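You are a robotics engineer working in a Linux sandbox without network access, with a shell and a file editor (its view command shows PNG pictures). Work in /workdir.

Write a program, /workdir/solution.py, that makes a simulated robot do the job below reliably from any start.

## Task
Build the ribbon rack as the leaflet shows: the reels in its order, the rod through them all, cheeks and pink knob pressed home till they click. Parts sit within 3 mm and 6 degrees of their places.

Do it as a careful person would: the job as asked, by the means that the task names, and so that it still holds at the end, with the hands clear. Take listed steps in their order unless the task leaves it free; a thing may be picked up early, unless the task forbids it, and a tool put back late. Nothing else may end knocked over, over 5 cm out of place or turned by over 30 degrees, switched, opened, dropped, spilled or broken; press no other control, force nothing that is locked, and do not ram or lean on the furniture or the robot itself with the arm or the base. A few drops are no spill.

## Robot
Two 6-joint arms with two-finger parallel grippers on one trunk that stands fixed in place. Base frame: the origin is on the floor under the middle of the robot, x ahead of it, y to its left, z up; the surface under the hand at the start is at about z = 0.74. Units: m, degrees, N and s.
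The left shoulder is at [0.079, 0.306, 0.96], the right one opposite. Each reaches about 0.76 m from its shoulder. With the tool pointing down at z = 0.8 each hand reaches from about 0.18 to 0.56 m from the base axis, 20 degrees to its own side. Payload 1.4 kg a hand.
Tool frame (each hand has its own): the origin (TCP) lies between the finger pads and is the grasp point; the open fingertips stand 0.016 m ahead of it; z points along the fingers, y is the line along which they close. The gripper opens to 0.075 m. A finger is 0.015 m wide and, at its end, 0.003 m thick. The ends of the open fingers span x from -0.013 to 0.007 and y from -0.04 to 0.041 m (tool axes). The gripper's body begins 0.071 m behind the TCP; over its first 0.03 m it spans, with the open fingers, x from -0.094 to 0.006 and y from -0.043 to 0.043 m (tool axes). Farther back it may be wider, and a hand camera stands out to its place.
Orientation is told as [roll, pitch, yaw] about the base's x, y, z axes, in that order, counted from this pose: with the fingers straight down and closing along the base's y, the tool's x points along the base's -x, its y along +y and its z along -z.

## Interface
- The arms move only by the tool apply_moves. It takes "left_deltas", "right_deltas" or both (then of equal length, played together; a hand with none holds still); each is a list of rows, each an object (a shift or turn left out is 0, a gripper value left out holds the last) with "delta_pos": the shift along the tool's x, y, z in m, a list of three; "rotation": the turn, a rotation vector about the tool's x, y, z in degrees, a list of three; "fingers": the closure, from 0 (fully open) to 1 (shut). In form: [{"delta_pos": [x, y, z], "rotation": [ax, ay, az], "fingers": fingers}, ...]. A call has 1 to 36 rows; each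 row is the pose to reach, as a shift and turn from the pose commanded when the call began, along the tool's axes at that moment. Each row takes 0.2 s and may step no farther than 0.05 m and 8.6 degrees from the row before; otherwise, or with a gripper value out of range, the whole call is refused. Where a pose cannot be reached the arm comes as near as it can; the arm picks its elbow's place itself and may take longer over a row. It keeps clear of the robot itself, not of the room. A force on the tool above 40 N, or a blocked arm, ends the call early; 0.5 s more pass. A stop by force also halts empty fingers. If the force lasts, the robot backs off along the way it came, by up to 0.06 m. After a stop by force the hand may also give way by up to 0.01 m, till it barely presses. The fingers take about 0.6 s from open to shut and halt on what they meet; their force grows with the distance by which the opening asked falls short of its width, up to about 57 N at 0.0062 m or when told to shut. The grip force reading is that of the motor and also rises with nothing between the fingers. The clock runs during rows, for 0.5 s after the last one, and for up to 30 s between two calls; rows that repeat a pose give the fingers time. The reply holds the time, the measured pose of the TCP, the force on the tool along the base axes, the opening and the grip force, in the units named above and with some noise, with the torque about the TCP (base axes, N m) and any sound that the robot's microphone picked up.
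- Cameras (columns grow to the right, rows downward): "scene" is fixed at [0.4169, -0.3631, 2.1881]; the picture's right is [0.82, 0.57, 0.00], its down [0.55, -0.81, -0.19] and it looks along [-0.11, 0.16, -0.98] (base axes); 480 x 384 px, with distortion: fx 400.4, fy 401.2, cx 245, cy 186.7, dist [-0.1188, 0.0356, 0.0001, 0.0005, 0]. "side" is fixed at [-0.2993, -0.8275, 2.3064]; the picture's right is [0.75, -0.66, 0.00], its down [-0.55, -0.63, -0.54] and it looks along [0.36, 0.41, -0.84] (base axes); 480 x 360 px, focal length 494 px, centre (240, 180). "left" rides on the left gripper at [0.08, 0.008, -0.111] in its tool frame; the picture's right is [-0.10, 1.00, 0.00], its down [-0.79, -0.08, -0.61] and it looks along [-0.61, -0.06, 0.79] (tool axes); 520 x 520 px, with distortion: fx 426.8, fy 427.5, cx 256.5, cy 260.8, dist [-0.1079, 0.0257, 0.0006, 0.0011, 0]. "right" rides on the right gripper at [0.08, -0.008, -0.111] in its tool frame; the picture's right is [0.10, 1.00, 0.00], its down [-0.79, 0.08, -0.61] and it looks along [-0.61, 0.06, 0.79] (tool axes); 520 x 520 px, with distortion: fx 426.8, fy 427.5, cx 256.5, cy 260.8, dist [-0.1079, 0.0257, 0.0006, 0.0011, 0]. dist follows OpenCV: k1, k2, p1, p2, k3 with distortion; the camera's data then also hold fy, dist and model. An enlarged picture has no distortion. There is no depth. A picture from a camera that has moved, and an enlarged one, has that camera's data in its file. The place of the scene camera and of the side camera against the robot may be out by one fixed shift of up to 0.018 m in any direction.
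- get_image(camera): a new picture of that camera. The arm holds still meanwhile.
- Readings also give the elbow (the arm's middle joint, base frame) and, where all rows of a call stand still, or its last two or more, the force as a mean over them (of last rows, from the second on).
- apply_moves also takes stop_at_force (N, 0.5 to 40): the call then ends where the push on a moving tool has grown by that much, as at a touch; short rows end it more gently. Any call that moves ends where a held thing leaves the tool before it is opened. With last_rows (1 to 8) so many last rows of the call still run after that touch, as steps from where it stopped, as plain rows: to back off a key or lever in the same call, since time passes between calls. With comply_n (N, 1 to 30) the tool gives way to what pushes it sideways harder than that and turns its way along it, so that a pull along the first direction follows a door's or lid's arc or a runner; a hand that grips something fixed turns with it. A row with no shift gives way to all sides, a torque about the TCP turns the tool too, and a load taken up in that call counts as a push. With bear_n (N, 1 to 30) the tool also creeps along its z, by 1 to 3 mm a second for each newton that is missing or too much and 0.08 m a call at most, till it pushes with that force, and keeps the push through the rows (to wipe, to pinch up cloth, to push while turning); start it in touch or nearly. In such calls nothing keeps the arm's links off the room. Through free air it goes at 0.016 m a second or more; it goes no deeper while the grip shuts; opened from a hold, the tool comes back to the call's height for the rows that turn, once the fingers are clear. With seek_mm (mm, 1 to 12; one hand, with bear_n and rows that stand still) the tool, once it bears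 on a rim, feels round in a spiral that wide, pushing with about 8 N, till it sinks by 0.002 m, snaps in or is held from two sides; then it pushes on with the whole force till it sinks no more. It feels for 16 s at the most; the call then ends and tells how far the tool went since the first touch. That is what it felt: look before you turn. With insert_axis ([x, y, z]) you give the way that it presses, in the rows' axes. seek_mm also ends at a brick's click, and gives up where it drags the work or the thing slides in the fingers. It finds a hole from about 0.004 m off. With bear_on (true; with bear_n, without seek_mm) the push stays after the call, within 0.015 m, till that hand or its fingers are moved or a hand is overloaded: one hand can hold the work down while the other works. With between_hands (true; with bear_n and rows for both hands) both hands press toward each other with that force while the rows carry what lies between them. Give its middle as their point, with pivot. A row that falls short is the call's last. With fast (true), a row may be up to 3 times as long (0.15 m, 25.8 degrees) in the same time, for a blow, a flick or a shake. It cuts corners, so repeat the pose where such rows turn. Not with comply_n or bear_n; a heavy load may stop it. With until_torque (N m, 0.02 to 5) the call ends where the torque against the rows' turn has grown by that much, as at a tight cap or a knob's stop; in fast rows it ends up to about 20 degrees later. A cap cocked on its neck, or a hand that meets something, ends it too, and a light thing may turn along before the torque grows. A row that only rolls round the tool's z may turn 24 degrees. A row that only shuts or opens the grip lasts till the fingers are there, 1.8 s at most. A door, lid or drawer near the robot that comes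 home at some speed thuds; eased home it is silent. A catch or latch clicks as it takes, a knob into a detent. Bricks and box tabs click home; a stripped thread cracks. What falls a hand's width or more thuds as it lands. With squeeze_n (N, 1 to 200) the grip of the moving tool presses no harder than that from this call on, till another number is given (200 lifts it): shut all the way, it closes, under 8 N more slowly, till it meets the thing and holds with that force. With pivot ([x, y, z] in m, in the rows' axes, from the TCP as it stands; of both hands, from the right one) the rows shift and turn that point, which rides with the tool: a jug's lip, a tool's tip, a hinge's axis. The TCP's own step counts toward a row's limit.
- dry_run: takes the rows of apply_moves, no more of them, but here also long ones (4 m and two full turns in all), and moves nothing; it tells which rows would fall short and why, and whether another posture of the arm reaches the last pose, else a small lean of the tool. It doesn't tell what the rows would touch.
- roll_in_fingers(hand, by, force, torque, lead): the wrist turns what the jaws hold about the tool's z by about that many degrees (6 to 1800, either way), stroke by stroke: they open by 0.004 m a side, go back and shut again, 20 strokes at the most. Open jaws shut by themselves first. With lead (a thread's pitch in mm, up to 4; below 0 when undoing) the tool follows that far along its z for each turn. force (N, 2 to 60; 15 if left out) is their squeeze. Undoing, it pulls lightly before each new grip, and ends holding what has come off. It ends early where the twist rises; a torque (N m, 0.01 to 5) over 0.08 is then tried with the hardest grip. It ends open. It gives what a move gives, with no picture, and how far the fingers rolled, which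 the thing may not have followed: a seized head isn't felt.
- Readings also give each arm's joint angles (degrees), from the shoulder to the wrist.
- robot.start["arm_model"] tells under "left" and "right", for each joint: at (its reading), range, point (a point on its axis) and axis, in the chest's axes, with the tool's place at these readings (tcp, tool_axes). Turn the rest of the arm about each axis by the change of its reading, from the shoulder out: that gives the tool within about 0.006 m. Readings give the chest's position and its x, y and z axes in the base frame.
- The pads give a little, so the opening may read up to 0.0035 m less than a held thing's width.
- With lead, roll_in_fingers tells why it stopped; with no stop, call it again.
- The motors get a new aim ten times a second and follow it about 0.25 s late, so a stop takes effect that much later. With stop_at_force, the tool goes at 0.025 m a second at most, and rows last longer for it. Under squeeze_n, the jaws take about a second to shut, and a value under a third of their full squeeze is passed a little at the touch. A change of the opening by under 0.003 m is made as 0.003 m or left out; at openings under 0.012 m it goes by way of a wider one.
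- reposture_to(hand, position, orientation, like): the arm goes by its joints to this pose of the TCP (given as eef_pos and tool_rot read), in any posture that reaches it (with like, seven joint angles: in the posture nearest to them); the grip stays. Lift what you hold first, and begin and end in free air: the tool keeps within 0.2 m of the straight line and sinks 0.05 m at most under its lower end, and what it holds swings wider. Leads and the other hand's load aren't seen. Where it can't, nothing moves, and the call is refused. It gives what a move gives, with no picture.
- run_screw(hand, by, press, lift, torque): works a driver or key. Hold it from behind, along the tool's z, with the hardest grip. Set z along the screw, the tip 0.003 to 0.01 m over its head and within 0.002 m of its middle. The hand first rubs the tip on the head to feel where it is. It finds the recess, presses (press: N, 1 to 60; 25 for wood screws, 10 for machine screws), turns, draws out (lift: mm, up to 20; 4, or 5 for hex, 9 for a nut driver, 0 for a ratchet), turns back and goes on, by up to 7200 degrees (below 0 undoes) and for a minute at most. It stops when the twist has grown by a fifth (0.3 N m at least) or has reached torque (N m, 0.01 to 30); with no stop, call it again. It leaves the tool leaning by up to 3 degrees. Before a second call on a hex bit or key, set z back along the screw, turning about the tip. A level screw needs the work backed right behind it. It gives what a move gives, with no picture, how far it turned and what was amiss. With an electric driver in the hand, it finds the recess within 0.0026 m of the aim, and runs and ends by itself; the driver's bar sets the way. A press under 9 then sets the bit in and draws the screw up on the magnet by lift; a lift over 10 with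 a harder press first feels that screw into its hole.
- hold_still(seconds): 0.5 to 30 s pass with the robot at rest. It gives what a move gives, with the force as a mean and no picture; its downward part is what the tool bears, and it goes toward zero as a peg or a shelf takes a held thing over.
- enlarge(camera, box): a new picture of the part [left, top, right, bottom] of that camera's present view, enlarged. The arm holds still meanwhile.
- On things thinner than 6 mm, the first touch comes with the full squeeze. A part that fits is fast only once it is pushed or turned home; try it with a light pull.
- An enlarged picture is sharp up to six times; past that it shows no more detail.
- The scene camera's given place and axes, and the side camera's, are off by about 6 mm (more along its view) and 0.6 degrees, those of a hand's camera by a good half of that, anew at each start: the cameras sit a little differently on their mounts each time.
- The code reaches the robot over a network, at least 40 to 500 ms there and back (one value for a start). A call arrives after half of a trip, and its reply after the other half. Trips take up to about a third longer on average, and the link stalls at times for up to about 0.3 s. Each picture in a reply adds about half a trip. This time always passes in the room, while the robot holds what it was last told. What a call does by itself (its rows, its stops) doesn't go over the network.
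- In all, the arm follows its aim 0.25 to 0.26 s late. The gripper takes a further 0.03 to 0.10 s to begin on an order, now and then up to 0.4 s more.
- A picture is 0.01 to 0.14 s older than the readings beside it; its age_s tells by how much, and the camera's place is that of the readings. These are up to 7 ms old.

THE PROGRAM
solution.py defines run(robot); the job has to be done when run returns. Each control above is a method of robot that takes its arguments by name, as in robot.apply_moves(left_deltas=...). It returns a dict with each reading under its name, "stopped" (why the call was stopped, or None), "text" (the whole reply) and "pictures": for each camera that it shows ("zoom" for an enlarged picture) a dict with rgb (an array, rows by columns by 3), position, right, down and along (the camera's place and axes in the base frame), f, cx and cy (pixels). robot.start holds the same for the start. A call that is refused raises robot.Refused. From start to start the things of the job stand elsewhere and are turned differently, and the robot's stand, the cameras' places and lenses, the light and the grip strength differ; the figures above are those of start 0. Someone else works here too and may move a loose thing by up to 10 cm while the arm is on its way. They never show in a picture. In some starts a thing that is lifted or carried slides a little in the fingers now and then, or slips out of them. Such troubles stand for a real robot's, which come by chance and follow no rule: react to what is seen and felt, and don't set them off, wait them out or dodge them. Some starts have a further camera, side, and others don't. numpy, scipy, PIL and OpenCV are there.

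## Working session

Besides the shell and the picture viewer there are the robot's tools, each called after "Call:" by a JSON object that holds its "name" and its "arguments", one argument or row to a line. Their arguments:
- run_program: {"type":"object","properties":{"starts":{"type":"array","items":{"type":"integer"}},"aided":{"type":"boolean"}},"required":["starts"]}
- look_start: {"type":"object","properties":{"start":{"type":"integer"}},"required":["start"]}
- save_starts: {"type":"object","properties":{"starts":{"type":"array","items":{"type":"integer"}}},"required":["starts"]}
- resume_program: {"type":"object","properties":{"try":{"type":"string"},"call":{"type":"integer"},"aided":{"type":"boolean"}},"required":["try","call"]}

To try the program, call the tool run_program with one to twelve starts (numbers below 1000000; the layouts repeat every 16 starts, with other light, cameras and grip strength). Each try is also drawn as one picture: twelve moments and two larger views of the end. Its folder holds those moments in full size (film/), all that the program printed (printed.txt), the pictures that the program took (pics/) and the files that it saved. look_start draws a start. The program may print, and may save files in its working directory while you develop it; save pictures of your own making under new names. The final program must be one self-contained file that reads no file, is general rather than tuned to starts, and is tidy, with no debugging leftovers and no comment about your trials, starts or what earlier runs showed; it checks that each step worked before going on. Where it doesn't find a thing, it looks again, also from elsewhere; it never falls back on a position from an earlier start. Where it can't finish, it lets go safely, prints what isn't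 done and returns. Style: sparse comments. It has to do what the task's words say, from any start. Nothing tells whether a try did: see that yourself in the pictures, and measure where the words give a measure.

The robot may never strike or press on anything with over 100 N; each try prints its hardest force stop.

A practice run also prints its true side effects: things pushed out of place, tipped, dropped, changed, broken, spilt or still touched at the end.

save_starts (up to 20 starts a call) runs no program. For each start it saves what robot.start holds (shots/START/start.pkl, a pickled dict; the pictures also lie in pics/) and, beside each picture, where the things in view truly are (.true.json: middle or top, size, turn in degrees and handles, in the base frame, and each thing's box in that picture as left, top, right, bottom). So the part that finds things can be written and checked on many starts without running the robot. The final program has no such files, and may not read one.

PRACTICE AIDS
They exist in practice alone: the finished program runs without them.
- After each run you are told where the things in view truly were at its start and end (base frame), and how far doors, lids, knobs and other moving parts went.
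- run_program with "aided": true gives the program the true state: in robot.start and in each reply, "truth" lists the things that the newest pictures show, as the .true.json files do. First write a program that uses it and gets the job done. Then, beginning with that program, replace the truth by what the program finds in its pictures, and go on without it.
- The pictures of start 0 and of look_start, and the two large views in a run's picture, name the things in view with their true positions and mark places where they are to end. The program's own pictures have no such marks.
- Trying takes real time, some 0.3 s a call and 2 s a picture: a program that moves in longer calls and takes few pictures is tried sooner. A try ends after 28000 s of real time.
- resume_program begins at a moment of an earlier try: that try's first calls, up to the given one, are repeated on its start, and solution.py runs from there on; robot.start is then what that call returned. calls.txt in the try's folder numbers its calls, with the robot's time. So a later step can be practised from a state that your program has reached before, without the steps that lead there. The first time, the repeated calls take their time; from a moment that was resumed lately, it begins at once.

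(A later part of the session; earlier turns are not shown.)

```bash
cd /workdir/dev; cat geo.py world.py find.py kin.py
```

```text
import re
from contextlib import suppress
from functools import lru_cache
from itertools import accumulate

import numpy as np
import cv2
from scipy.spatial import ConvexHull
from scipy.spatial.transform import Rotation

MM = 0.001
DEG = np.pi / 180
X, Y, Z = np.eye(3)


# ---------------------------------------------------------------- geometry

def unit(v):
    return np.asarray(v, float) / np.linalg.norm(v)


def turn(vector):
    return cv2.Rodrigues(np.asarray(vector, float))[0]


def turn_of(matrix):
    return Rotation.from_matrix(matrix[:3, :3]).as_rotvec()


def pose(position=(0, 0, 0), rotation=None):
    T = np.eye(4)
    T[:3, 3] = position
    if rotation is not None:
        T[:3, :3] = rotation
    return T


def inv(T):
    return pose(-T[:3, :3].T @ T[:3, 3], T[:3, :3].T)


def apply(T, points):
    return np.asarray(points, float) @ T[:3, :3].T + T[:3, 3]


def spin(axis, degrees):
    return pose(rotation=turn(unit(axis) * degrees * DEG))


def flat(x, y, yaw, z=0.0):
    return pose((x, y, z), turn(Z * yaw))


def yaw_of(T):
    return np.arctan2(T[1, 0] - T[0, 1], T[0, 0] + T[1, 1])


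def nudge(step):
    return pose(step[:3], turn(step[3:]))


def gap_of(A, B):
    """Shift and turn from pose A to pose B, along A's axes."""
    D = inv(A) @ B
    return np.r_[D[:3, 3], turn_of(D)]


def adjoint(T):
    R = T[:3, :3]
    return np.block([[R, np.cross(T[:3, 3], R.T).T], [np.zeros((3, 3)), R]])


def at(x=0.0, y=0.0, z=0.0):
    return pose(np.array([x, y, z]) * MM)


def square_up(matrix):
    U, _, V = np.linalg.svd(matrix)
    return U @ V


class Solid:
    """A convex piece of one material, less any convex holes."""

    def __init__(self, points, material, holes=(), tracked=True):
        self.points = np.asarray(points, float) * MM
        self.material, self.holes, self.tracked = material, holes, tracked
        hull = ConvexHull(self.points)
        planes = hull.equations
        self.planes = planes[np.unique(planes.round(5) + 0.0, axis=0, return_index=True)[1]]
        ends, normals = [], []
        for i, (corners, around) in enumerate(zip(hull.simplices, hull.neighbors)):
            for k, j in enumerate(around):
                if j > i and planes[i, :3] @ planes[j, :3] < 0.9999:
                    ends.append(self.points[np.delete(corners, k)])
                    normals.append([planes[i, :3], planes[j, :3]])
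        self.ends, self.normals = np.array(ends), np.array(normals)
        self.sharp = (self.normals[:, 0] * self.normals[:, 1]).sum(1) < 0.85
        self.centre = (self.points.min(0) + self.points.max(0)) / 2
        self.radius = np.linalg.norm(self.points - self.centre, axis=1).max()

    def span(self, eye, rays):
        rate = rays @ self.planes[:, :3].T
        rate[np.abs(rate) < 1e-12] = 1e-12
        t = -(self.planes[:, :3] @ eye + self.planes[:, 3]) / rate
        enter, leave = np.where(rate < 0, t, -np.inf), np.where(rate > 0, t, np.inf)
        return enter.max(1), leave.min(1), self.planes[enter.argmax(1), :3], self.planes[leave.argmin(1), :3]

    def cast(self, eye, rays):
        near, far, normal, _ = self.span(eye, rays)
        for hole in self.holes:
            h_near, h_far, _, h_normal = hole.span(eye, rays)
            inside = (h_near <= near + 1e-6) & (near < h_far)
            near = np.where(inside, h_far, near)
            normal = np.where(inside[:, None], -h_normal, normal)
        return np.where((near < far - 1e-6) & (near > 0), near, np.inf), normal

    def outline(self, eye):
        facing = ((eye - self.ends[:, :1]) * self.normals).sum(2) > 0
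        keep = np.where(self.sharp, facing.any(1), facing[:, 0] != facing[:, 1])
        return np.concatenate([self.ends[keep]] + [h.ends[h.sharp] for h in self.holes])


def box(x, y, z):
    return [(a, b, c) for a in x for b in y for c in z]


def slab(profile, y):
    """An x-z profile drawn out along y."""
    return [(a, b, c) for a, c in profile for b in y]


def lathe(profile, sides=32):
    """A profile of (y, radius) turned about y."""
    angles = np.arange(sides) * 2 * np.pi / sides
    return [(r * np.cos(a), y, r * np.sin(a)) for y, r in profile for a in angles]


def both(half):
    return -half, half
# ---------------------------------------------------------------- what is where

FOUND = 0.45


def doubt(mm, degrees):
    return np.r_[np.broadcast_to(mm, 3) * MM, np.broadcast_to(degrees, 3) * DEG]


def upright(mm, degrees):
    return doubt((mm, mm, 0), (0, 0, degrees))


def round_part(mm, degrees):
    return doubt(mm, (degrees, 0, degrees))


class Thing:
    """A pose on a parent. Its six errors are part of the world's one Kalman filter."""

    def __init__(self, world, name, solids=(), parent=None, local=None, errors=np.zeros(6)):
        self.world, self.name, self.solids, self.parent = world, name, solids, parent
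        self.local = pose() if local is None else local
        self.slot = slice(6 * len(world.things), 6 * len(world.things) + 6)
        self.support, self.slack = None, errors
        world.things.append(self)
        world.P = np.pad(world.P, (0, 6))
        self.loosen(errors)

    @property
    def T(self):
        return self.parent.T @ self.local if self.parent else self.local

    def on(self, other):
        return inv(other.T) @ self.T

    def children(self):
        return [t for t in self.world.things if t.parent is self and t.solids]

    def motion(self):
        M = self.parent.motion() if self.parent else np.zeros((6, len(self.world.P)))
        M[:, self.slot] += adjoint(self.T)
        return M

    def motion_on(self, other):
        return adjoint(inv(self.T)) @ (self.motion() - other.motion())

    def shift(self, step):
        self.local = self.local @ nudge(step)

    def pivot(self):
        """The frame on the parent in which errors are told."""
        return self.local

    def loosen(self, errors):
        root = adjoint(inv(self.local) @ self.pivot()) * errors
        self.world.P[self.slot, self.slot] += root @ root.T

    def put(self, parent, local, errors):
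        self.parent, self.local, self.slack = parent, local, errors
        self.world.P[self.slot], self.world.P[:, self.slot] = 0, 0
        self.loosen(errors)


class World:
    def __init__(self):
        self.things, self.P = [], np.zeros((0, 0))
        self.random = np.random.default_rng(0)
        self.table = Thing(self, 'table', [Solid(box(both(1500), both(1500), (-30, 0)), 'table', tracked=False)],
                           local=pose(Z * TABLE_Z), errors=doubt((0, 0, 4), 0))

    def shift(self, step):
        for thing in self.things:
            thing.shift(step[thing.slot])

    def state(self):
        return self.P.copy(), [dict(vars(thing)) for thing in self.things]

    def restore(self, state):
        self.P = state[0].copy()
        for thing, values in zip(self.things, state[1]):
            vars(thing).update(values)

    def bodies(self, camera, without):
        return [(t.solids, t.on(camera)) for t in self.things if t is not without and t.solids]

    def update(self, H, g):
        damp = np.linalg.inv(np.eye(len(H)) + self.P @ H)
        self.shift(damp @ self.P @ g)
        self.P = damp @ self.P
        self.P = (self.P + self.P.T) / 2

    def edges(self, view, thing, spacing=5):
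        return Edges(view, thing.solids, thing.on(view.camera), self.bodies(view.camera, thing), view.camera.T[2, :3], spacing)

    def search(self, view, edges):
        """Tries many states that the filter still allows and returns the step to the one that fits best."""
        values, vectors = np.linalg.eigh(self.P)
        root = vectors * np.sqrt(np.maximum(values, 0))
        points, normals, moves, marks = [], [], [], []
        for thing, e in edges.items():
            T = thing.on(view.camera)
            G = adjoint(T) @ thing.motion_on(view.camera) @ root
            points.append(apply(T, e.points))
            normals.append(e.place(T)[1])
            moves.append(G[:3] + np.cross(G[3:].T, points[-1][:, None]).transpose(0, 2, 1))
            marks.append(np.c_[e.change, e.vague, e.weight, e.share])
        some = self.random.permutation(sum(map(len, points)))[:260]
        points, normals, moves, marks = (np.concatenate(a)[some] for a in (points, normals, moves, marks))
        across = np.einsum('ni,nik->nk', offset_slopes(view, points, normals), moves)
        _, spread, ways = np.linalg.svd(across / np.sqrt(len(points)), full_matrices=False)
        count = min(8, (spread > 0.8).sum())
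        if spread[0] < 1.5:
            return np.zeros(len(root))
        spread, ways = spread[:count], ways[:count]
        moves = (moves @ ways.T).astype(np.float32)
        best, width = np.zeros((1, count)), 1.5 * spread[0]
        while width > 1:
            scatter = np.minimum(1.5, width / spread)
            tries = self.random.normal(size=(int(np.clip(400 * np.sqrt(width), 500, 2500)), count)) * scatter
            tries = np.vstack([best, tries + best[self.random.integers(len(best), size=len(tries))]])
            pixels = view.project(points[:, None].astype(np.float32) + (moves @ tries.T.astype(np.float32)).transpose(0, 2, 1))
            side = np.clip(width / 3, 1.5, 7) * normals[:, None]
            score = likeness(view.colours(pixels - side), view.colours(pixels + side), marks[:, :3], marks[:, 3] > 0, marks[:, 5])
            score = np.where(view.inside(pixels), score, 0.2)
            score = np.average(score, 0, marks[:, 4] * (1 - 0.6 * marks[:, 3])) - 0.002 * (tries ** 2).sum(1)
            best, width = tries[np.argsort(-score)[:12]], width / 2.5
        return root @ ways.T @ best[0]

    def measure(self, view, edges, reach):
        H, g = np.zeros_like(self.P), np.zeros(len(self.P))
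        floor = np.diag(doubt(0.12, 0.1) ** 2)
        for thing, e in edges.items():
            T = thing.on(view.camera)
            _, normal, offset, worth = e.match(T, reach)
            J = e.slopes(T, normal)
            w = worth * e.weight / (1 + (offset / (0.3 * reach)) ** 2) / (0.4 * reach) ** 2
            A = J.T @ (J * w[:, None])
            soft, G = np.linalg.inv(np.eye(6) + A @ floor), thing.motion_on(view.camera)
            H += G.T @ soft @ A @ G
            g += G.T @ soft @ J.T @ (w * offset)
        return H, g

    def track(self, view, group):
        """Fits a group of things to a picture. Each gets the share of its edges found, or None if it is out of view."""
        def visible(spacing):
            found = {t: self.edges(view, t, spacing) for t in group}
            return {t: e for t, e in found.items() if len(e.points) * spacing > 30}

        for thing in group:
            thing.support = None
        edges = visible(7)
        if not edges:
            return
        total = self.search(view, edges)
        self.shift(total)
        for reaches in ((7, 5, 4), (3, 2, 2)):
            edges = visible(4)
            for reach in reaches:
                H, g = self.measure(view, edges, reach)
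                step = np.linalg.solve(np.eye(len(H)) + self.P @ H, self.P @ (g + H @ total)) - total
                self.shift(step)
                total = total + step
        for thing, e in edges.items():
            _, _, offset, worth = e.match(thing.on(view.camera), 2)
            clear = e.weight * np.where(e.vague, 0.1, 1) * view.inside(e.place(thing.on(view.camera))[0], 4)
            if clear.sum() > 8:
                thing.support = np.average((np.abs(offset) < 1.5) & (worth > 0.25), weights=clear)
        H, g = self.measure(view, {t: e for t, e in edges.items() if (t.support or 0) > FOUND}, 2)
        self.shift(-total)
        self.update(H, g + H @ total)


# ---------------------------------------------------------------- finding things anywhere on the table

CELL = 3 * MM
AREA = np.array([[0.05, 0.95], [-0.85, 0.85]])


def hues(tones):
    return np.ascontiguousarray(dimmed(tones, 0.6), np.float32)


def ground(height):
    x, y = np.meshgrid(np.arange(*AREA[0], CELL), np.arange(*AREA[1], CELL), indexing='ij')
    return np.stack([x, y, np.full_like(x, height)], -1)


def plan_view(view, height):
    """The picture as seen from straight above, rows along x and columns along y."""
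    seen = apply(inv(view.camera.T), ground(height))
    pixels = view.project(seen)
    return np.log(view.colours(pixels) + 8), view.inside(pixels) & (seen[..., 2] > 0.03)


def portrait(things, half):
    """The first of some things and the rest on it, drawn from above on the table."""
    steps = np.arange(-half, half + 1) * CELL
    x, y = np.meshgrid(steps, steps, indexing='ij')
    rays = np.stack([x.ravel(), y.ravel(), np.full(x.size, -5.0)], -1)
    bodies = [(t.solids, pose(-5 * Z) @ t.on(things[0])) for t in things]
    depth, _, material = cast(bodies, rays / np.linalg.norm(rays, axis=1, keepdims=True))
    material[np.isinf(depth)] = MATERIALS.index('table')
    return TONES[material].reshape(x.shape + (3,)).astype(np.float32), np.isfinite(depth).reshape(x.shape)


def likely_place(view, thing, yaws):
    """The place where a thing that lies flat on the table fits a picture best, and how well. Near its last place is likelier."""
    top, known = plan_view(view, thing.world.table.T[2, 3] + 0.018)
    half = int(max(np.linalg.norm(s.points[:, :2], axis=1).max() for s in thing.solids) / CELL) + 5
    drawn, mask = portrait([thing] + thing.children(), half)
    drawn, mask = cv2.GaussianBlur(drawn, (0, 0), 1.2), cv2.dilate(mask.astype(np.uint8), np.ones((11, 11), np.uint8))
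    top = cv2.copyMakeBorder(np.where(known[..., None], top, np.median(top[known], 0)), *[half] * 4, cv2.BORDER_REPLICATE)
    top, drawn, scores = hues(top), hues(drawn), []
    for yaw in yaws:
        M = cv2.getRotationMatrix2D((half, half), yaw, 1)
        turned, inside = (cv2.warpAffine(a, M, mask.shape) for a in (drawn, mask))
        inside = inside.astype(np.float32)
        turned = (turned - turned[inside > 0].mean(0)) * inside[..., None]
        sums = cv2.filter2D(np.dstack([top, (top ** 2).sum(2)]), -1, inside)[half:-half, half:-half]
        energy = sums[..., 3] - (sums[..., :3] ** 2).sum(2) / inside.sum()
        own = (turned ** 2).sum()
        scores.append(cv2.matchTemplate(top, turned, cv2.TM_CCORR) / np.sqrt(own * np.maximum(energy, 0.3 * own)))
    far = np.minimum(np.linalg.norm(ground(0) - thing.T[:3, 3] * [1, 1, 0], axis=-1), 0.6)
    k, i, j = np.unravel_index(np.argmax(scores - 0.5 * far), np.shape(scores))
    return flat(AREA[0, 0] + i * CELL, AREA[1, 0] + j * CELL, yaws[k] * DEG), scores[k][i, j]


def skin(solids, random):
    """Points spread over the outside of a body, with their normals and materials."""
    corners = np.concatenate([solid.points for solid in solids])
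    found = []
    for eye in Rotation.random(60, random_state=random).apply(X):
        rays = random.uniform(corners.min(0), corners.max(0), (12, 3)) - eye
        rays /= np.linalg.norm(rays, axis=1, keepdims=True)
        depth, normals, material = cast([(solids, pose(-eye))], rays)
        hit = np.isfinite(depth)
        found.append((eye + rays[hit] * depth[hit, None], normals[hit], material[hit]))
    return [np.concatenate(column)[:: max(1, sum(len(f[0]) for f in found) // 250)] for column in zip(*found)]


def carried(poses, points):
    """Points taken along by each of many poses."""
    poses = poses.astype(np.float32)
    return points.astype(np.float32) @ poses[:, :3, :3].transpose(0, 2, 1) + poses[:, None, :3, 3]


class Clues:
    """For each pixel and material: how much more it looks like that than like what is known to be there."""

    def __init__(self, view, part, relief):
        self.view, self.part, self.T = view, part, view.camera.T
        pixels = np.stack(np.meshgrid(np.arange(0, view.width, 2), np.arange(0, view.height, 2)), -1)
        rays = view.rays(pixels)
        depth, _, material = cast(part.world.bodies(view.camera, part), rays.reshape(-1, 3))
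        self.depth, material = np.minimum(depth, 5).reshape(rays.shape[:2]), material.reshape(rays.shape[:2])
        self.ground = apply(self.T, rays * self.depth[..., None])
        seen, palette = hues(np.log(view.smooth[::2, ::2] + 8)), hues(TONES)
        within = relief.within[relief.index(self.ground)]
        palette += np.median((seen - palette[material])[within], 0) if within.any() else 0
        present = (material[..., None] == np.arange(len(palette))).astype(np.uint8)
        for k in np.flatnonzero(present[within].sum(0) > 300):
            palette[k] = np.median(seen[within & (material == k)], 0)
        apart = np.linalg.norm(seen[:, :, None] - palette, axis=-1)
        usual = np.where(cv2.dilate(present, np.ones((3, 3), np.uint8)), apart, 0.4).min(-1)
        if not view.camera.parent:
            first = view.camera.overview
            change = seen - hues(np.log(first.colours(first.project(rays)) + 8))
            change = cv2.erode(np.linalg.norm(change - np.median(change, (0, 1)), axis=-1), np.ones((3, 3), np.uint8))
            usual = np.where(within, usual, np.minimum(usual, change))
        self.worth = np.tanh((usual[..., None] - apart) / 0.12)

    def spots(self, count):
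        """Places on the known surfaces, the more of them where the picture looks like the part."""
        odds = cv2.GaussianBlur(self.worth[..., MATERIALS.index(self.part.solids[0].material)], (0, 0), 1.5).ravel()
        odds = np.maximum(odds, 0).astype(float) ** 3 + 1e-9
        return self.ground.reshape(-1, 3)[self.part.world.random.choice(len(odds), count, p=odds / odds.sum())]

    def score(self, poses):
        points, normals, materials = self.part.skin
        poses = inv(self.T) @ poses
        seen = carried(poses, points)
        reach, pixels = np.linalg.norm(seen, axis=-1), self.view.project(seen)
        facing = np.maximum(-((normals @ poses[:, :3, :3].transpose(0, 2, 1)) * seen).sum(-1) / reach, 0)
        inside = self.view.inside(pixels, 1)
        u, v = np.moveaxis(np.rint(pixels * inside[..., None] / 2).astype(int), -1, 0)
        return 4 * np.mean(facing * inside * (reach < self.depth[v, u] + 5 * MM) * self.worth[v, u, materials], 1)


def resting_pose(part, clues, relief, spots):
    """The pose near some spots in which a part, lying on what is there, best explains the clues; and how well."""
    random, middle = part.world.random, part.middle
    outside, size = np.vstack([part.skin[0], part.points[::3]]), np.linalg.norm(part.skin[0] - middle, axis=1).max()

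    def stirred(poses, turns, shifts):
        poses[:, :3, :3] = Rotation.from_rotvec(turns).as_matrix() @ poses[:, :3, :3]
        poses[:, :3, 3] += shifts
        return poses

    poses = np.array(part.kind.rests + [pose()])[random.integers(len(part.kind.rests) + 1, size=len(spots))]
    turns = random.uniform(-np.pi, np.pi, (len(spots), 1)) * Z + random.normal(size=spots.shape) * (random.random((len(spots), 1)) < 0.3)
    poses = stirred(poses, turns, spots - poses[:, :3, 3])
    for width in (9, 6, 4, 3, 2, 1.5, 1, 0):
        points = carried(poses, outside - middle)
        poses[:, 2, 3] += (relief.top[relief.index(points)] - points[..., 2]).max(1)
        scores = np.mean([clue.score(poses @ pose(-middle)) for clue in clues], 0)
        order = np.argsort(3 * poses[:, 2, 3] - scores)[:int(12 * width) + 1]
        if not width:
            return poses[order[0]] @ pose(-middle), scores[order[0]]
        turns, shifts = random.normal(size=(2, 1200, 3)) * width * MM
        turns[::2, :2] = 0
        poses = np.concatenate([poses[order], stirred(poses[random.choice(order, 1200)], turns / size, shifts)])


# ---------------------------------------------------------------- the arm's geometry

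JOINTS = [0, 1, 3, 4, 5, 6]
DOWNWARD = np.diag([-1.0, 1.0, -1.0])


class Chain:
    def __init__(self, model, chest):
        self.rest = np.radians(model['at'])[JOINTS]
        self.limits = np.radians(model['range'])[JOINTS]
        self.points = apply(chest, np.array(model['point'])[JOINTS])
        self.axes = np.array([chest[:3, :3] @ unit(model['axis'][j]) for j in JOINTS])
        turns = np.cross(np.eye(3), self.axes[:, None])
        self.twists = np.pad(np.dstack([turns, np.cross(self.points, self.axes)]), ((0, 0), (0, 1), (0, 0)))
        self.tool = chest @ pose(model['tcp'], square_up(np.array(model['tool_axes']).T))
        tool, axes, points = self.frames(np.radians([0, 0, 0, 0, 90, 0]))
        wrist = np.r_[points[5, :2], points[4, 2]]
        self.wrist = apply(inv(tool), wrist)
        self.senses = np.sign([axes[0, 2], axes[4, 0], axes[5, 2]])
        self.pillar = points[0]
        self.links = np.diff(np.vstack([points[:4], wrist]), axis=0) @ (Z + 1j * X)

    def frames(self, q):
        """The tool's pose, and each joint's axis with a point on it; for one posture or many."""
        angles = (q - self.rest)[..., None, None]
        moves = np.eye(4) + np.sin(angles) * self.twists + (1 - np.cos(angles)) * (self.twists @ self.twists)
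        moves = np.stack(list(accumulate(np.moveaxis(moves, -3, 0), np.matmul)), -3)
        axes, points = ((moves[..., :3, :3] @ v[..., None])[..., 0] for v in (self.axes, self.points))
        return moves[..., 5, :, :] @ self.tool, axes, points + moves[..., :3, 3]

    def forward(self, q):
        return self.frames(q)[0]

    def reach(self, q):
        return (self.links @ np.exp(1j * np.cumsum(np.r_[0, q[1:4]]))).imag

    def jacobian(self, q):
        T, axes, points = self.frames(q)
        return np.cross(axes, T[..., None, :3, 3] - points).swapaxes(-1, -2)

    def solve(self, goal):
        q = self.postures(goal)
        return 2 * q - self.postures(self.forward(q))

    def postures(self, goals):
        """Joint angles for many poses at once, elbow up. Out of reach, the arm is nearly stretched and falls short."""
        wrist = goals[..., :3, :3] @ self.wrist + goals[..., :3, 3] - self.pillar
        heading = np.arctan2(wrist[..., 1], wrist[..., 0])
        c, s = np.cos(heading)[..., None], np.sin(heading)[..., None]
        ahead, aside = c * goals[..., 0, :3] + s * goals[..., 1, :3], c * goals[..., 1, :3] - s * goals[..., 0, :3]
        pitch = np.arctan2(ahead[..., 2], goals[..., 2, 2]) % (2 * np.pi)
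        shoulder, upper, fore, last = self.links
        span = wrist[..., 2] + 1j * np.hypot(wrist[..., 0], wrist[..., 1]) - shoulder - last * np.exp(1j * pitch)
        bend = np.arccos(np.clip((abs(span) ** 2 - abs(upper) ** 2 - abs(fore) ** 2) / abs(2 * upper * fore), -1, 1))
        elbow = np.maximum(bend - np.angle(fore / upper), 24 * DEG)
        lift = np.angle(span / (upper + fore * np.exp(1j * elbow)))
        return np.stack([self.senses[0] * heading, lift, elbow, pitch - lift - elbow,
                         np.pi / 2 - self.senses[1] * np.arcsin(np.clip(aside[..., 2], -1, 1)),
                         self.senses[2] * np.arctan2(aside[..., 0], aside[..., 1])], -1)
```

```bash
cd /workdir/dev; cat see.py shapes.py dbg.py off.py; cat mk.sh o.sh all.sh
```

```text
# ---------------------------------------------------------------- seeing

class View:
    """A picture with its lens; T is the camera's place as the robot reports it."""

    def __init__(self, picture, camera=None):
        self.camera = camera
        self.rgb = np.asarray(picture['rgb'])
        self.height, self.width = self.rgb.shape[:2]
        self.f = np.array([picture['f'], picture.get('fy', picture['f'])], float)
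        self.c = np.array([picture['cx'], picture['cy']], float) - 0.5
        self.dist = np.array(picture.get('dist', np.zeros(5)), float)
        self.T = pose(picture['position'], square_up(np.array([picture[k] for k in ('right', 'down', 'along')]).T))
        self.smooth = cv2.GaussianBlur(self.rgb.astype(np.float32), (0, 0), 0.8)

    def project(self, points):
        """Pixels of points given in the camera's frame."""
        x, y = np.moveaxis(points[..., :2] / np.maximum(points[..., 2:], 1e-3), -1, 0)
        k1, k2, p1, p2, _ = self.dist
        r2 = np.minimum(x * x + y * y, 1.5)
        gain = 1 + k1 * r2 + k2 * r2 * r2
        return np.stack([x * gain + 2 * p1 * x * y + p2 * (r2 + 2 * x * x),
                         y * gain + 2 * p2 * x * y + p1 * (r2 + 2 * y * y)], -1) * self.f + self.c

    def rays(self, pixels):
        pixels = np.asarray(pixels, float)
        points = np.concatenate([(pixels - self.c) / self.f, np.ones(pixels.shape[:-1] + (1,))], -1)
        for _ in range(6):
            points[..., :2] += (pixels - self.project(points)) / self.f
        return points / np.linalg.norm(points, axis=-1, keepdims=True)

    def inside(self, pixels, margin=0):
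        return ((pixels >= margin) & (pixels <= np.array([self.width, self.height]) - 1 - margin)).all(-1)

    def colours(self, pixels):
        grid = pixels.reshape(len(pixels), -1, 2).astype(np.float32)
        found = cv2.remap(self.smooth, grid[..., 0], grid[..., 1], cv2.INTER_LINEAR, borderMode=cv2.BORDER_REPLICATE)
        return found.reshape(pixels.shape[:-1] + (3,))


def cast(bodies, rays):
    """Depth, normal and material met by rays; bodies are (solids, pose in the camera's frame)."""
    depth, normals = np.full(len(rays), np.inf), np.zeros((len(rays), 3))
    material = np.full(len(rays), MATERIALS.index('unknown'))
    for solids, T in bodies:
        eye, local = inv(T)[:3, 3], rays @ T[:3, :3]
        for solid in solids:
            to = solid.centre - eye
            near = np.flatnonzero(to @ to - (local @ to) ** 2 < solid.radius ** 2)
            if len(near):
                t, normal = solid.cast(eye, local[near])
                first = t < depth[near]
                hit = near[first]
                depth[hit], normals[hit] = t[first], normal[first] @ T[:3, :3].T
                material[hit] = MATERIALS.index(solid.material)
    return depth, normals, material


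def dimmed(tones, share):
    """Logarithmic colours in which brightness, which shadows change, counts for less by this share."""
    return tones - share * (tones @ np.full((3, 1), 1 / 3, np.float32))


def likeness(before, after, change, vague, share):
    """How much the steps between two colours are like the expected ones, from 0 to 1; one row for each edge point."""
    step = dimmed(np.log((after + 8) / (before + 8)), share[:, None, None].astype(np.float32))
    size = np.sqrt(np.einsum('nkc,nkc->nk', step, step))
    match = np.einsum('nkc,nc->nk', step, change.astype(np.float32)) / np.maximum(size, 1e-6)
    size = size * np.where(vague[:, None], 0.7, np.clip((match - 0.1) / 0.6, 0, 1))
    return size ** 2 / (size ** 2 + 0.14 ** 2)


def offset_slopes(view, points, normals):
    n = normals * view.f
    return np.c_[n, -(n * points[:, :2]).sum(1) / points[:, 2]] / points[:, 2:]


class Edges:
    """Points on the edges of one body that should show in a view, with the change of colour across each."""

    def __init__(self, view, solids, T, others, up, spacing=5):
        self.view = view
        eye = inv(T)[:3, 3]
        ends = np.concatenate([s.outline(eye) for s in solids if s.tracked])
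        seen = apply(T, ends)
        ahead = (seen[..., 2] > 0.01).any(1)
        ends, seen = ends[ahead], seen[ahead]
        length = np.linalg.norm(np.cross(seen[:, 0], seen[:, 1]), axis=1) / (seen.mean(1) ** 2).sum(1) * view.f[0]
        total = np.cumsum(np.minimum(length, 4000))
        marks = np.arange(spacing / 2, total[-1] if len(total) else 0, spacing)
        index = np.searchsorted(total, marks)
        part = (total[index] - marks) / np.minimum(length, 4000)[index]
        tangent = ends[index, 1] - ends[index, 0]
        points = ends[index, 0] + tangent * part[:, None]
        seen = apply(T, points)
        keep = view.inside(view.project(seen), -40) & (seen[:, 2] > 0.02)
        self.points, self.tangent, seen = points[keep], tangent[keep], seen[keep]
        pixels, normal = self.place(T)
        reach = np.linalg.norm(seen, axis=1)
        sides = view.rays(pixels + np.array([-0.3, 0.3, -2.5, 2.5])[:, None, None] * normal)
        depth, normals, material = (a.reshape(4, len(pixels), *a.shape[1:])
                                    for a in cast([(solids, T)] + others, sides.reshape(-1, 3)))
        shade = np.log(0.62 + 0.38 * normals @ up)
        slack = 0.2 * MM + 1.5 * reach / view.f[0]
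        behind = (np.minimum(depth, 9) - reach)[:2] * np.maximum(np.abs((normals * sides).sum(2))[:2], 0.06)
        keep = (np.abs(behind) < slack).any(0) & (behind > -2 * slack).all(0)
        flatness = (normals[0] * normals[1]).sum(1) * (material[0] == material[1])
        keep &= flatness < 0.85
        plain = TONES[material]
        keep &= (np.linalg.norm(plain[:2] - plain[2:], axis=2) <= 0.4 * np.linalg.norm(plain[0] - plain[1], axis=1)).all(0)
        keep &= (material != MATERIALS.index('masked')).all(0)
        unknown = (material[:2] == MATERIALS.index('unknown')).any(0)
        hue = np.linalg.norm(dimmed(plain[1] - plain[0], 1), axis=1)
        # Between things of like brightness, shading hides the edge and only the hue shows it.
        by_hue = hue > np.maximum(np.abs((plain[1] - plain[0]).mean(1)) / 0.6, 0.17)
        share = np.where(by_hue, 0.92, np.minimum(3 * hue, 0.7)) * ~unknown
        change = dimmed(plain[1] - plain[0] + ((shade[1] - shade[0]) * (1 - share))[:, None], share[:, None])
        size = np.linalg.norm(change, axis=1)
        vague = unknown | (flatness > 0.5) | (size < 0.25 - 0.2 * share)
        self.points, self.tangent = self.points[keep], self.tangent[keep]
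        self.change = (change / np.maximum(size, 1e-6)[:, None])[keep]
        self.vague, self.share = vague[keep], share[keep]
        self.by_hue = (by_hue & ~vague)[keep]
        self.weight = np.where(material[0] != material[1], 1.0, 0.6)[keep]

    def place(self, T):
        pixels = self.view.project(apply(T, self.points))
        along = self.view.project(apply(T, self.points + 0.01 * self.tangent)) - pixels
        along /= np.maximum(np.linalg.norm(along, axis=1, keepdims=True), 1e-9)
        return pixels, along[:, ::-1] * [-1, 1]

    def match(self, T, reach):
        """For each point: its pixel, its normal, the offset to the nearest fitting edge and that edge's worth."""
        pixels, normal = self.place(T)
        steps = np.arange(-reach - 2, reach + 3)
        line = pixels[:, None] + steps[None, :, None] * normal[:, None]
        side = 1.2 * normal[:, None, ::-1] * [-1, 1]
        colours = sum(self.view.colours(line + k * side) for k in (-1, 0, 1)) / 3
        slope = colours[:, 2:] - colours[:, :-2]
        hue = np.einsum('nkc,nc->nk', dimmed(slope / (colours.mean(1, keepdims=True) + 8), self.share[:, None, None]), self.change)
        slope = np.where(self.by_hue[:, None], np.maximum(hue, 0), np.linalg.norm(slope, axis=2))
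        worth = likeness(colours[:, :-4], colours[:, 4:], self.change, self.vague, self.share)
        left, middle, right = slope[:, :-2], slope[:, 1:-1], slope[:, 2:]
        worth = worth * ((middle >= left) & (middle >= right) & self.view.inside(line[:, 2:-2], 2))
        best = (worth * middle ** 0.5 * np.exp(-(steps[2:-2] / (1.1 * reach)) ** 2)).argmax(1)
        a, b, c, worth = (v[np.arange(len(best)), best] for v in (left, middle, right, worth))
        offset = best - reach + np.clip(0.5 * (c - a) / np.maximum(2 * b - a - c, 1e-6), -0.5, 0.5)
        return pixels, normal, offset, worth

    def slopes(self, T, normal):
        """Change of each point's offset with a small shift and turn of the body."""
        across = offset_slopes(self.view, apply(T, self.points), normal) @ T[:3, :3]
        return np.c_[across, np.cross(self.points, across)]
# ---------------------------------------------------------------- the kit, in mm
# Axes of the base and the boards: x away from the robot, y to the left, z up from the table.
# Every part has its origin on the rod's axis, which is its y.

COLOURS = {'table': (185, 168, 135), 'felt': (92, 100, 110), 'pine': (200, 160, 105), 'walnut': (115, 75, 52),
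           'ruler': (215, 195, 100), 'pink': (200, 85, 115), 'card': (200, 195, 180), 'hand': (48, 48, 48),
           'red': (175, 40, 42), 'yellow': (205, 160, 35), 'green': (55, 130, 65), 'blue': (50, 100, 175),
           'purple': (115, 60, 150), 'unknown': (170, 160, 140), 'masked': (128, 128, 128)}
MATERIALS = list(COLOURS)
TONES = np.log(np.array(list(COLOURS.values())) + 8.0)

TABLE_Z = 0.74
ORDER = ['red', 'yellow', 'green', 'blue', 'purple']
AXIS_Z, SLOT_Y, PITCH = 51, 89, 33.9
CRADLES = {'red': (60, -75), 'purple': (60, 0), 'green': (60, 75), 'yellow': (-60, -40), 'blue': (-60, 40)}


def shifted(points, x=0, y=0, z=0):
    return np.array(points, float) + [x, y, z]


def bore(y0, y1, radius, material):
    return Solid(lathe([(min(y0, y1) - 0.001, radius), (max(y0, y1) + 0.001, radius)], 20), material)


def base_solids():
    slots = [Solid(box(both(13.3), (s * 83.7, s * 94.3), (7, 20.001)), 'walnut') for s in (-1, 1)]
    wedges = [slab([(s * 7.7, 20), (s * 21, 30.8), (s * 25.2, 30.8), (s * 25.2, 20)], both(83.4)) for s in (-1, 1)]
    dividers = [shifted(box(both(20), both(1.5), (20, 39)), y=k * PITCH) for k in (-1.5, -0.5, 0.5, 1.5)]
    return [Solid(box(both(55), both(115), (3, 20)), 'walnut', slots),
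            Solid(box((-51, -37), both(101.5), (20, 20.2)), 'ruler')] + [Solid(p, 'walnut') for p in wedges + dividers]


def board_solids():
    return [Solid(box(both(135), both(135), (0, 8)), 'pine'), Solid(box(both(130), both(130), (8, 8.3)), 'felt')]


def frame_board_solids():
    slots = [Solid(shifted(box(both(13.8), both(5.8), (9, 22.301)), 60, y), 'walnut') for y in (-50, 50)]
    return board_solids() + [Solid(box((30, 90), both(85), (8, 22.3)), 'walnut', slots),
                             Solid(box((-25, 1), (-75, -45), (8, 16)), 'walnut', tracked=False)] + \
        [Solid(shifted(box(both(10), both(5), (8, 32)), -90, y), 'walnut') for y in (-75, 60)]


def reel_board_solids():
    solids = board_solids()
    for x, y in CRADLES.values():
        for s in (-1, 1):
            solids += [Solid(shifted(box(both(23), (s * 15.5, s * 18.7), (8, 26)), x, y), 'walnut'),
                       Solid(shifted(box((s * 17, s * 25), both(15.5), (8, 18)), x, y), 'walnut', tracked=False)]
    return solids


def cheek_solids():
    arc = [(24 * np.cos(a), 21 * np.sin(a)) for a in np.linspace(0, np.pi, 11)]
    return [Solid(slab(arc + [(-24, -31), (24, -31)], both(4.9)), 'pine', [bore(-4.9, 4.9, 6, 'pine')]),
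            Solid(box(both(13), both(4.9), (-43, -31)), 'pine')]


def reel_solids(colour):
    def disc(y0, y1, radius, material, hole):
        return Solid(lathe([(y0, radius), (y1, radius)]), material, [bore(y0, y1, hole, material)])
    return [disc(-13.4, 13.4, 25.5, colour, 8)] + \
        [solid for s in (-1, 1) for solid in (disc(s * 13.4, s * 15, 26, 'card', 8), disc(s * 15, s * 15.1, 21, colour, 12.5))]


def rod_solids():
    return [Solid(lathe([(-216.5, 2.7), (-207.5, 5), (-11, 5)], 20), 'pine'),
            Solid(lathe([(-11, 10.5), (-9.5, 12), (7.5, 12), (10.5, 9)], 24), 'pine')]


def knob_solids():
    holes = [bore(-5, 10.8, 5, 'pink'), Solid(lathe([(10.8, 5), (12.001, 6.2)], 20), 'pink')]
    return [Solid(lathe([(-12, 9.2), (-9.2, 12), (10, 12), (12, 10)], 24), 'pink', holes)]


@lru_cache(maxsize=None)
def hand_solids(gap, mirror):
    """The gripper in its tool frame; only the fingers' outlines are exact."""
    rings = [box((-6.2, 5.8), (0, 2.8), (16,)), box((-26.2, 5.9), (0, 7.5), (-10.8,)),
             box((-72, 6.4), (5, 23.5), (-50.6,)), box((-86.7, 6.6), (4.6, 24.7), (-61.5,))]
    fingers = [Solid(shifted(a + b, y=gap / 2) * [1, s, 1], 'hand') for s in (-1, 1) for a, b in zip(rings, rings[1:])]
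    return fingers + [Solid(shifted(box((-20, 4.6), (-35.1, 24.7), (-69, -61.9)), y=gap / 2) * [1, mirror, 1], 'hand'),
                      Solid(box((-94, -2.2), both(48), (-90, -69)), 'hand', tracked=False),
                      Solid(box((-80, -8), both(36), (-200, -90)), 'masked', tracked=False)]


import pickle, time, traceback
np.set_printoptions(precision=1,suppress=True,linewidth=200)
import os
_out=open(os.environ.get('OUT','out.txt'),'w')
def say(*a): print(f'[{len(TAP.log)-1}]',*[round(float(x),1) if isinstance(x,float) else x for x in a],file=_out,flush=True)
class Tap:
    def __init__(s,robot): s.r=robot;s.start=robot.start;s.log=[('start',{},robot.start)];s.Refused=robot.Refused;globals()['TAP']=s
    def __getattr__(s,name):
        def f(**k):
            r=getattr(s.r,name)(**k);s.log.append((name,k,r))
            ex=[l for l in r['text'].split('\n') if not l.startswith(('left_','right_','chest','time_s','taken')) and 'allow' not in l and 'times' not in l]
            if ex: say('  !',ex)
            return r
        return f
    def save(s): pickle.dump(s.log,open('log.pkl','wb'));pickle.dump(STATES,open('states.pkl','wb'))
def mmdeg(d): return d*np.r_[[1000]*3,[1/DEG]*3]
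def sig(a,b): G=a.motion_on(b);return mmdeg(np.sqrt(np.abs(np.diag(G@a.world.P@G.T))))
def _overlay(view,sets,s=1.5,gamma=0.7):
    im=cv2.resize((255*(view.rgb/255.)**gamma).astype(np.uint8),None,fx=s,fy=s,interpolation=cv2.INTER_CUBIC)
    for e,T in sets:
        if not len(e.points): continue
        px,n,off,w=e.match(T,2)
        for p,o,ww,vg in zip(px,off,w,e.vague):
            cv2.circle(im,tuple(int(v) for v in ((p+.5)*s-.5)*16),12,(0,255,0) if ww>.25 and abs(o)<1.5 else ((255,200,0) if vg else (255,0,0)),-1,cv2.LINE_AA,4)
    return im
STATES={}
KEEP=('local','offset','q','gap','aim','sag','way','fitted','mount','rubbing','lost','reading','slack','shut','well_held','clicked','presses')
def snap(w): return dict(P=w.P.copy(),things=[dict({k:np.copy(getattr(t,k)) for k in KEEP if hasattr(t,k)},parent=w.things.index(t.parent) if t.parent else None,held=w.things.index(t.held) if getattr(t,'held',None) else None) for t in w.things])
def unsnap(w,s):
    w.P=s['P'].copy()
    for t,d in zip(w.things,s['things']):
        for k in KEEP:
            if k in d: setattr(t,k,d[k].copy() if d[k].ndim else d[k].item())
        t.parent=None if d['parent'] is None else w.things[d['parent']]
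        if isinstance(t,Hand): t.held=None if d['held'] is None else w.things[d['held']];t.solids=hand_solids(round(t.gap*2)/2,t.sign)
_picture=Rig.picture
def _dpicture(self,camera,*a,**k):
    v=_picture(self,camera,*a,**k);STATES[len(TAP.log)-1]=dict(snap(self.world),camera=camera.name,outline=getattr(self,'outline',None));return v
Rig.picture=_dpicture
_track=World.track
def _dtrack(self,view,group,*a,**k):
    before=[t.on(view.camera) for t in group];t0=time.process_time()
    r=_track(self,view,group,*a,**k);n=len(TAP.log)-1
    say(f'      ~{view.camera.name}:',' '.join(f'{t.name}={t.support:.2f}' for t in group if t.support is not None),'moved',mmdeg(gap_of(before[0],group[0].on(view.camera))),f'{time.process_time()-t0:.1f}s')
    view.sets=getattr(view,'sets',[])+[(self.edges(view,t),t.on(view.camera)) for t in group]
    if not os.environ.get('NOOV'): cv2.imwrite(f'ov_{n:03d}.jpg',_overlay(view,view.sets)[...,::-1])
    return r
World.track=_dtrack

def tool_words(T): return f'yaw {np.degrees(np.arctan2(-T[0,1],T[1,1])):.0f} lean {-np.degrees(np.arcsin(T[2,0])):.0f} slope {np.degrees(np.arcsin(T[2,1])):.0f}'
def TRIAL(): return False
_run=run
def run(robot):
    robot=Tap(robot)
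    try: _run(robot)
    except Exception: say(traceback.format_exc(-4))
    finally: robot.save()
def show_clues(clues,place):
    if os.environ.get('NOOV'): return
    c=clues[-1];im=c.view.rgb.copy();w=cv2.resize(c.worth[...,MATERIALS.index(c.part.solids[0].material)],im.shape[1::-1])
    w=np.dstack([(127+127*w).astype(np.uint8)]*3)
    for p in c.view.project(apply(inv(c.T)@place,c.part.points)): 
        for i in (im,w): cv2.circle(i,(int(p[0]),int(p[1])),0,(255,0,255),-1)
    cv2.imwrite(f'clue_{len(TAP.log)-1:03d}.jpg',np.hstack([im,w])[...,::-1])
# offline planner check on the true layouts
import os,sys,pickle,json,time
os.environ['OUT']='/dev/null'
exec(open('/workdir/solution.py').read())
_out=sys.stdout
def layout(s):
    t=json.load(open(f'/workdir/shots/{s}/pics/000_scene.true.json'))['things']+json.load(open(f'/workdir/shots/{s}/pics/000_side.true.json'))['things']
    T={x['name']:x for x in t}
    def F(n): return flat(*T[n]['centre'][:2],(T[n]['yaw']+90)*DEG)
    rod=T['rack rod'];fr=flat(*rod['centre'][:2],rod['yaw']*DEG)@pose((.091,-.0035,0))
    return F('ribbon rack base'),F('ribbon rack frame parts board') if 'ribbon rack frame parts board' in T else fr,F('ribbon rack reel parts board')
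class Fake:
    Refused=Exception
    def __init__(s,n): s.start=pickle.load(open(f'/workdir/shots/{n}/start.pkl','rb'))
def make(s):
    j=Job(Tap(Fake(s)))
    for t,T in zip(j.stands,layout(s)):
        t.local=T;j.outline=np.vstack([j.outline,apply(t.T,t.solids[0].points)[:,:2]])
    return j
_logs={}
def state(run,n):
    """Job in its state at picture n of a run, and that picture."""
    if run not in _logs: _logs[run]=[pickle.load(open(f'/workdir/runs/{run}/{f}.pkl','rb')) for f in ('log','states')]
    L,S=_logs[run];f=Fake.__new__(Fake);f.start=L[0][2];j=Job(Tap(f));unsnap(j.world,S[n]);j.outline=S[n]['outline']
    cam=[t for t in j.world.things if t.name==S[n]['camera'] and not isinstance(t,Hand)][0]
    return j,View(list(L[n][2]['pictures'].values())[0],cam)
def pictures(run): return sorted(pickle.load(open(f'/workdir/runs/{run}/states.pkl','rb')))
if __name__=='__main__':
  for s in map(int,sys.argv[1:]):
    j=make(s);print('== start',s,flush=True);t0=time.time()
    def draw(goal): j.base.local=inv(j.table.T)@goal
    j.draw_base=draw;j.place_base(j.cheeks,j.parts[2:]);t1=time.time()
    for p in j.parts:
        if p is j.reels[0]: j.place_base(j.parts[2:])
        try: hand,hold,w,direct=j.route(p)
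        except Setback as e: print(e)
        p.parent,p.local,p.fitted=j.base,p.seat,True
    print(round(t1-t0,1),round(time.time()-t1,1),flush=True)
#!/bin/bash
# mk.sh [extra files]: debug build; mk.sh final: clean build
cd /workdir/dev; F="geo.py shapes.py see.py kin.py world.py find.py arm.py room.py cell.py job.py"
if [ "$1" = final ]; then cat $F | grep -v '#dbg$' > ../solution.py; else cat $F dbg.py "$@" > ../solution.py; fi
python3 -m py_compile ../solution.py
#!/bin/bash
# o.sh RUN [start]: short log
for d in /workdir/runs/$1_start${2:-*}; do echo "== $d"; grep -v -e '  ~' -e '  lag' -e candidate $d/out.txt | sed 's/ \+/ /g;s/\[ /[/g;s/-0\. /0. /g' | cut -c1-${W:-150}; done
#!/bin/bash
cd /workdir/dev; export OMP_NUM_THREADS=1
python3 off.py 0 1 2 3 4 5 6 7 > /tmp/o1.txt 2>&1 & python3 off.py 8 9 10 11 12 13 14 15 > /tmp/o2.txt 2>&1; wait
cat /tmp/o1.txt /tmp/o2.txt | sed 's/ \+/ /g;s/^\[0\] //' | grep -v -e reel 
```

```bash
cd /workdir/dev; W=150 ./o.sh 029 21 | sed -n '/route rod/,$p' | head -90
```

```text
[177] route rod 1.5 1.5 left yaw -78 lean 25 slope -0 24 True
[183] reach [1.7 0. 0. -0.2 0. 0.2]
[184] grasped rod 22.6 [0.5 1. -0.3 -0.4 0. 0.5]
[190] aim [-2.1 -1.5 -1.4] [-2.2 -1.5 -0.5 0.2 0.3 0. ]
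[193] aim [0.5 -1.3 -0.5] [-0.2 -1.3 0.4 0.2 0. 0.2]
[195] fed 180 [-4.9 198.4 -2.6 0.8 0.9 0.5] base [0.3 -5.1 0.1]
[200] aim [0.1 -0.9 -1.1] [-0.3 -0.9 -0.3 0.2 0. 0.1]
[202] fed 180 [-4.8 188.1 -5.6 -0.7 1.4 0.1] base [-0.2 -1.7 0.4]
[204] fed 145 [-4.8 172.3 -3.6 1.9 1.6 -0.2] base [-0.8 -10.7 0.8]
[208] fed 145 [-3.1 163.7 -3.5 0.5 0.7 0.3] base [0.4 -4.8 0.2]
[212] fed 145 [-3.5 161.1 0.8 2.1 -0.1 0.8] base [1. -4.8 0.4]
[216] fed 145 [-0.2 145. 3.1 0.4 -0.3 0. ] base [0.4 -2.5 -0.9]
[218] fed 110 [-0.2 113.3 2.7 0.6 -0.5 0.1] base [1.3 -7.6 -0.1]
[220] SETBACK the base is not where it was
[231] SETBACK the rod cannot be set in its place in this grip
[240] lay rod 11.6 [362.9 111. 750.1] [-9.6 -2.6 0.3] yaw 15 lean 10 slope 1
[248] SETBACK the rod is not where it was
[259] close 83 [354.1 118.6 750.9] [-9.7 -2.3 0.2]
[261] seek rod [360. 120.] 96 [543.7 161.3 751.2] [9.7 2.5 0.4]
[263] close 96 [363. 120.3 751.1] [-9.7 -2.3 0.3]
[265] seek rod [600. 120.] 92 [566.4 169.5 751.1] [9.6 2.9 -0.5]
[267] close 76 [345.1 116.4 751.7] [-9.7 -2.2 0.4]
[269] seek rod [360. 360.] 61 [565.6 165.6 750.9] [9.7 2.5 0.1]
[271] close 52 [354.9 117.4 751.1] [-9.7 -2.2 0.3]
[273] seek rod [360. -120.] 69 [440.6 30.5 765.6] [-0.8 9.9 1.1]
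[275] close 31 [554.3 162.3 751.1] [9.8 2.1 0.4]
[277] seek rod [600. 360.] 37 [361.6 115. 751.4] [-9.7 -2.3 0.4]
[279] close 60 [549.6 162.2 751.1] [9.7 2.3 0.3]
[281] seek rod [600. -120.] 104 [442.5 26.7 751.2] [-0.6 10. 0.4]
[283] close 30 [555.1 162. 751.9] [9.8 2.1 0.4]
[285] seek rod [360. 600.] 14 [598.6 170.7 751. ] [9.8 2.2 0.3]
[286] seek rod [600. 600.] 17 [347.4 110. 751.1] [-9.7 -2.4 0.4]
[288] close 51 [365.3 112.4 751.2] [-9.7 -2.6 0.4]
[290] seek rod [360. -360.] 7 [453. -201.3 751.1] [-0.1 -10. 0.4]
[291] seek rod [600. -360.] 26 [348.5 -187.9 771.6] [-9.8 1.8 0.9]
[293] close 15 [325.1 -181.3 750.8] [0.5 -10. 0. ]
[293] found table [360.7 106.9 750.5] [-9.6 -2.6 0.3]
[293] station 89 18.5 0.0 -> 18.5 0.0 0.0 [383.1 -74.8] 5 [383.1 -74.8] 5
[295] inspect 5.3 9.2 9.6 7.2 9.6 9.0 10.0
[295] route rod 4.4 4.4 left yaw 15 lean 28 slope 0 24 True
[298] SETBACK the rod is not where it was
[309] close 84 [360.8 120.3 751.6] [-9.8 -2.2 0.4]
[311] seek rod [360. 120.] 96 [548.4 159.9 751.5] [9.7 2.3 0.4]
[313] close 79 [363.8 114.7 752.7] [-9.7 -2.5 0.4]
[315] seek rod [600. 120.] 100 [565.1 166.6 751.3] [9.6 2.7 0.3]
[317] close 83 [550. 162. 752.3] [9.7 2.3 0.4]
[319] seek rod [360. 360.] 58 [551.3 159.5 751.3] [9.7 2.4 0.2]
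[321] close 54 [365.1 116.9 751.4] [-9.7 -2.3 0.4]
[323] seek rod [360. -120.] 83 [460.4 -169.7 758.3] [1.1 -9.9 0.7]
[325] close 32 [552.6 161.4 751.3] [9.8 2.2 0.3]
[325] found table [362.5 108.1 750.5] [-9.7 -2.4 0.3]
[325] station 93 18.5 0.0 -> 18.5 0.0 0.0 [383.1 -75.4] 5 [383.1 -75.4] 5
[327] inspect 4.2 9.6 10.0 7.3 9.4 9.3 10.0
[327] route rod 4.4 4.4 left yaw 14 lean 28 slope -0 24 True
[330] SETBACK the rod is not where it was
```

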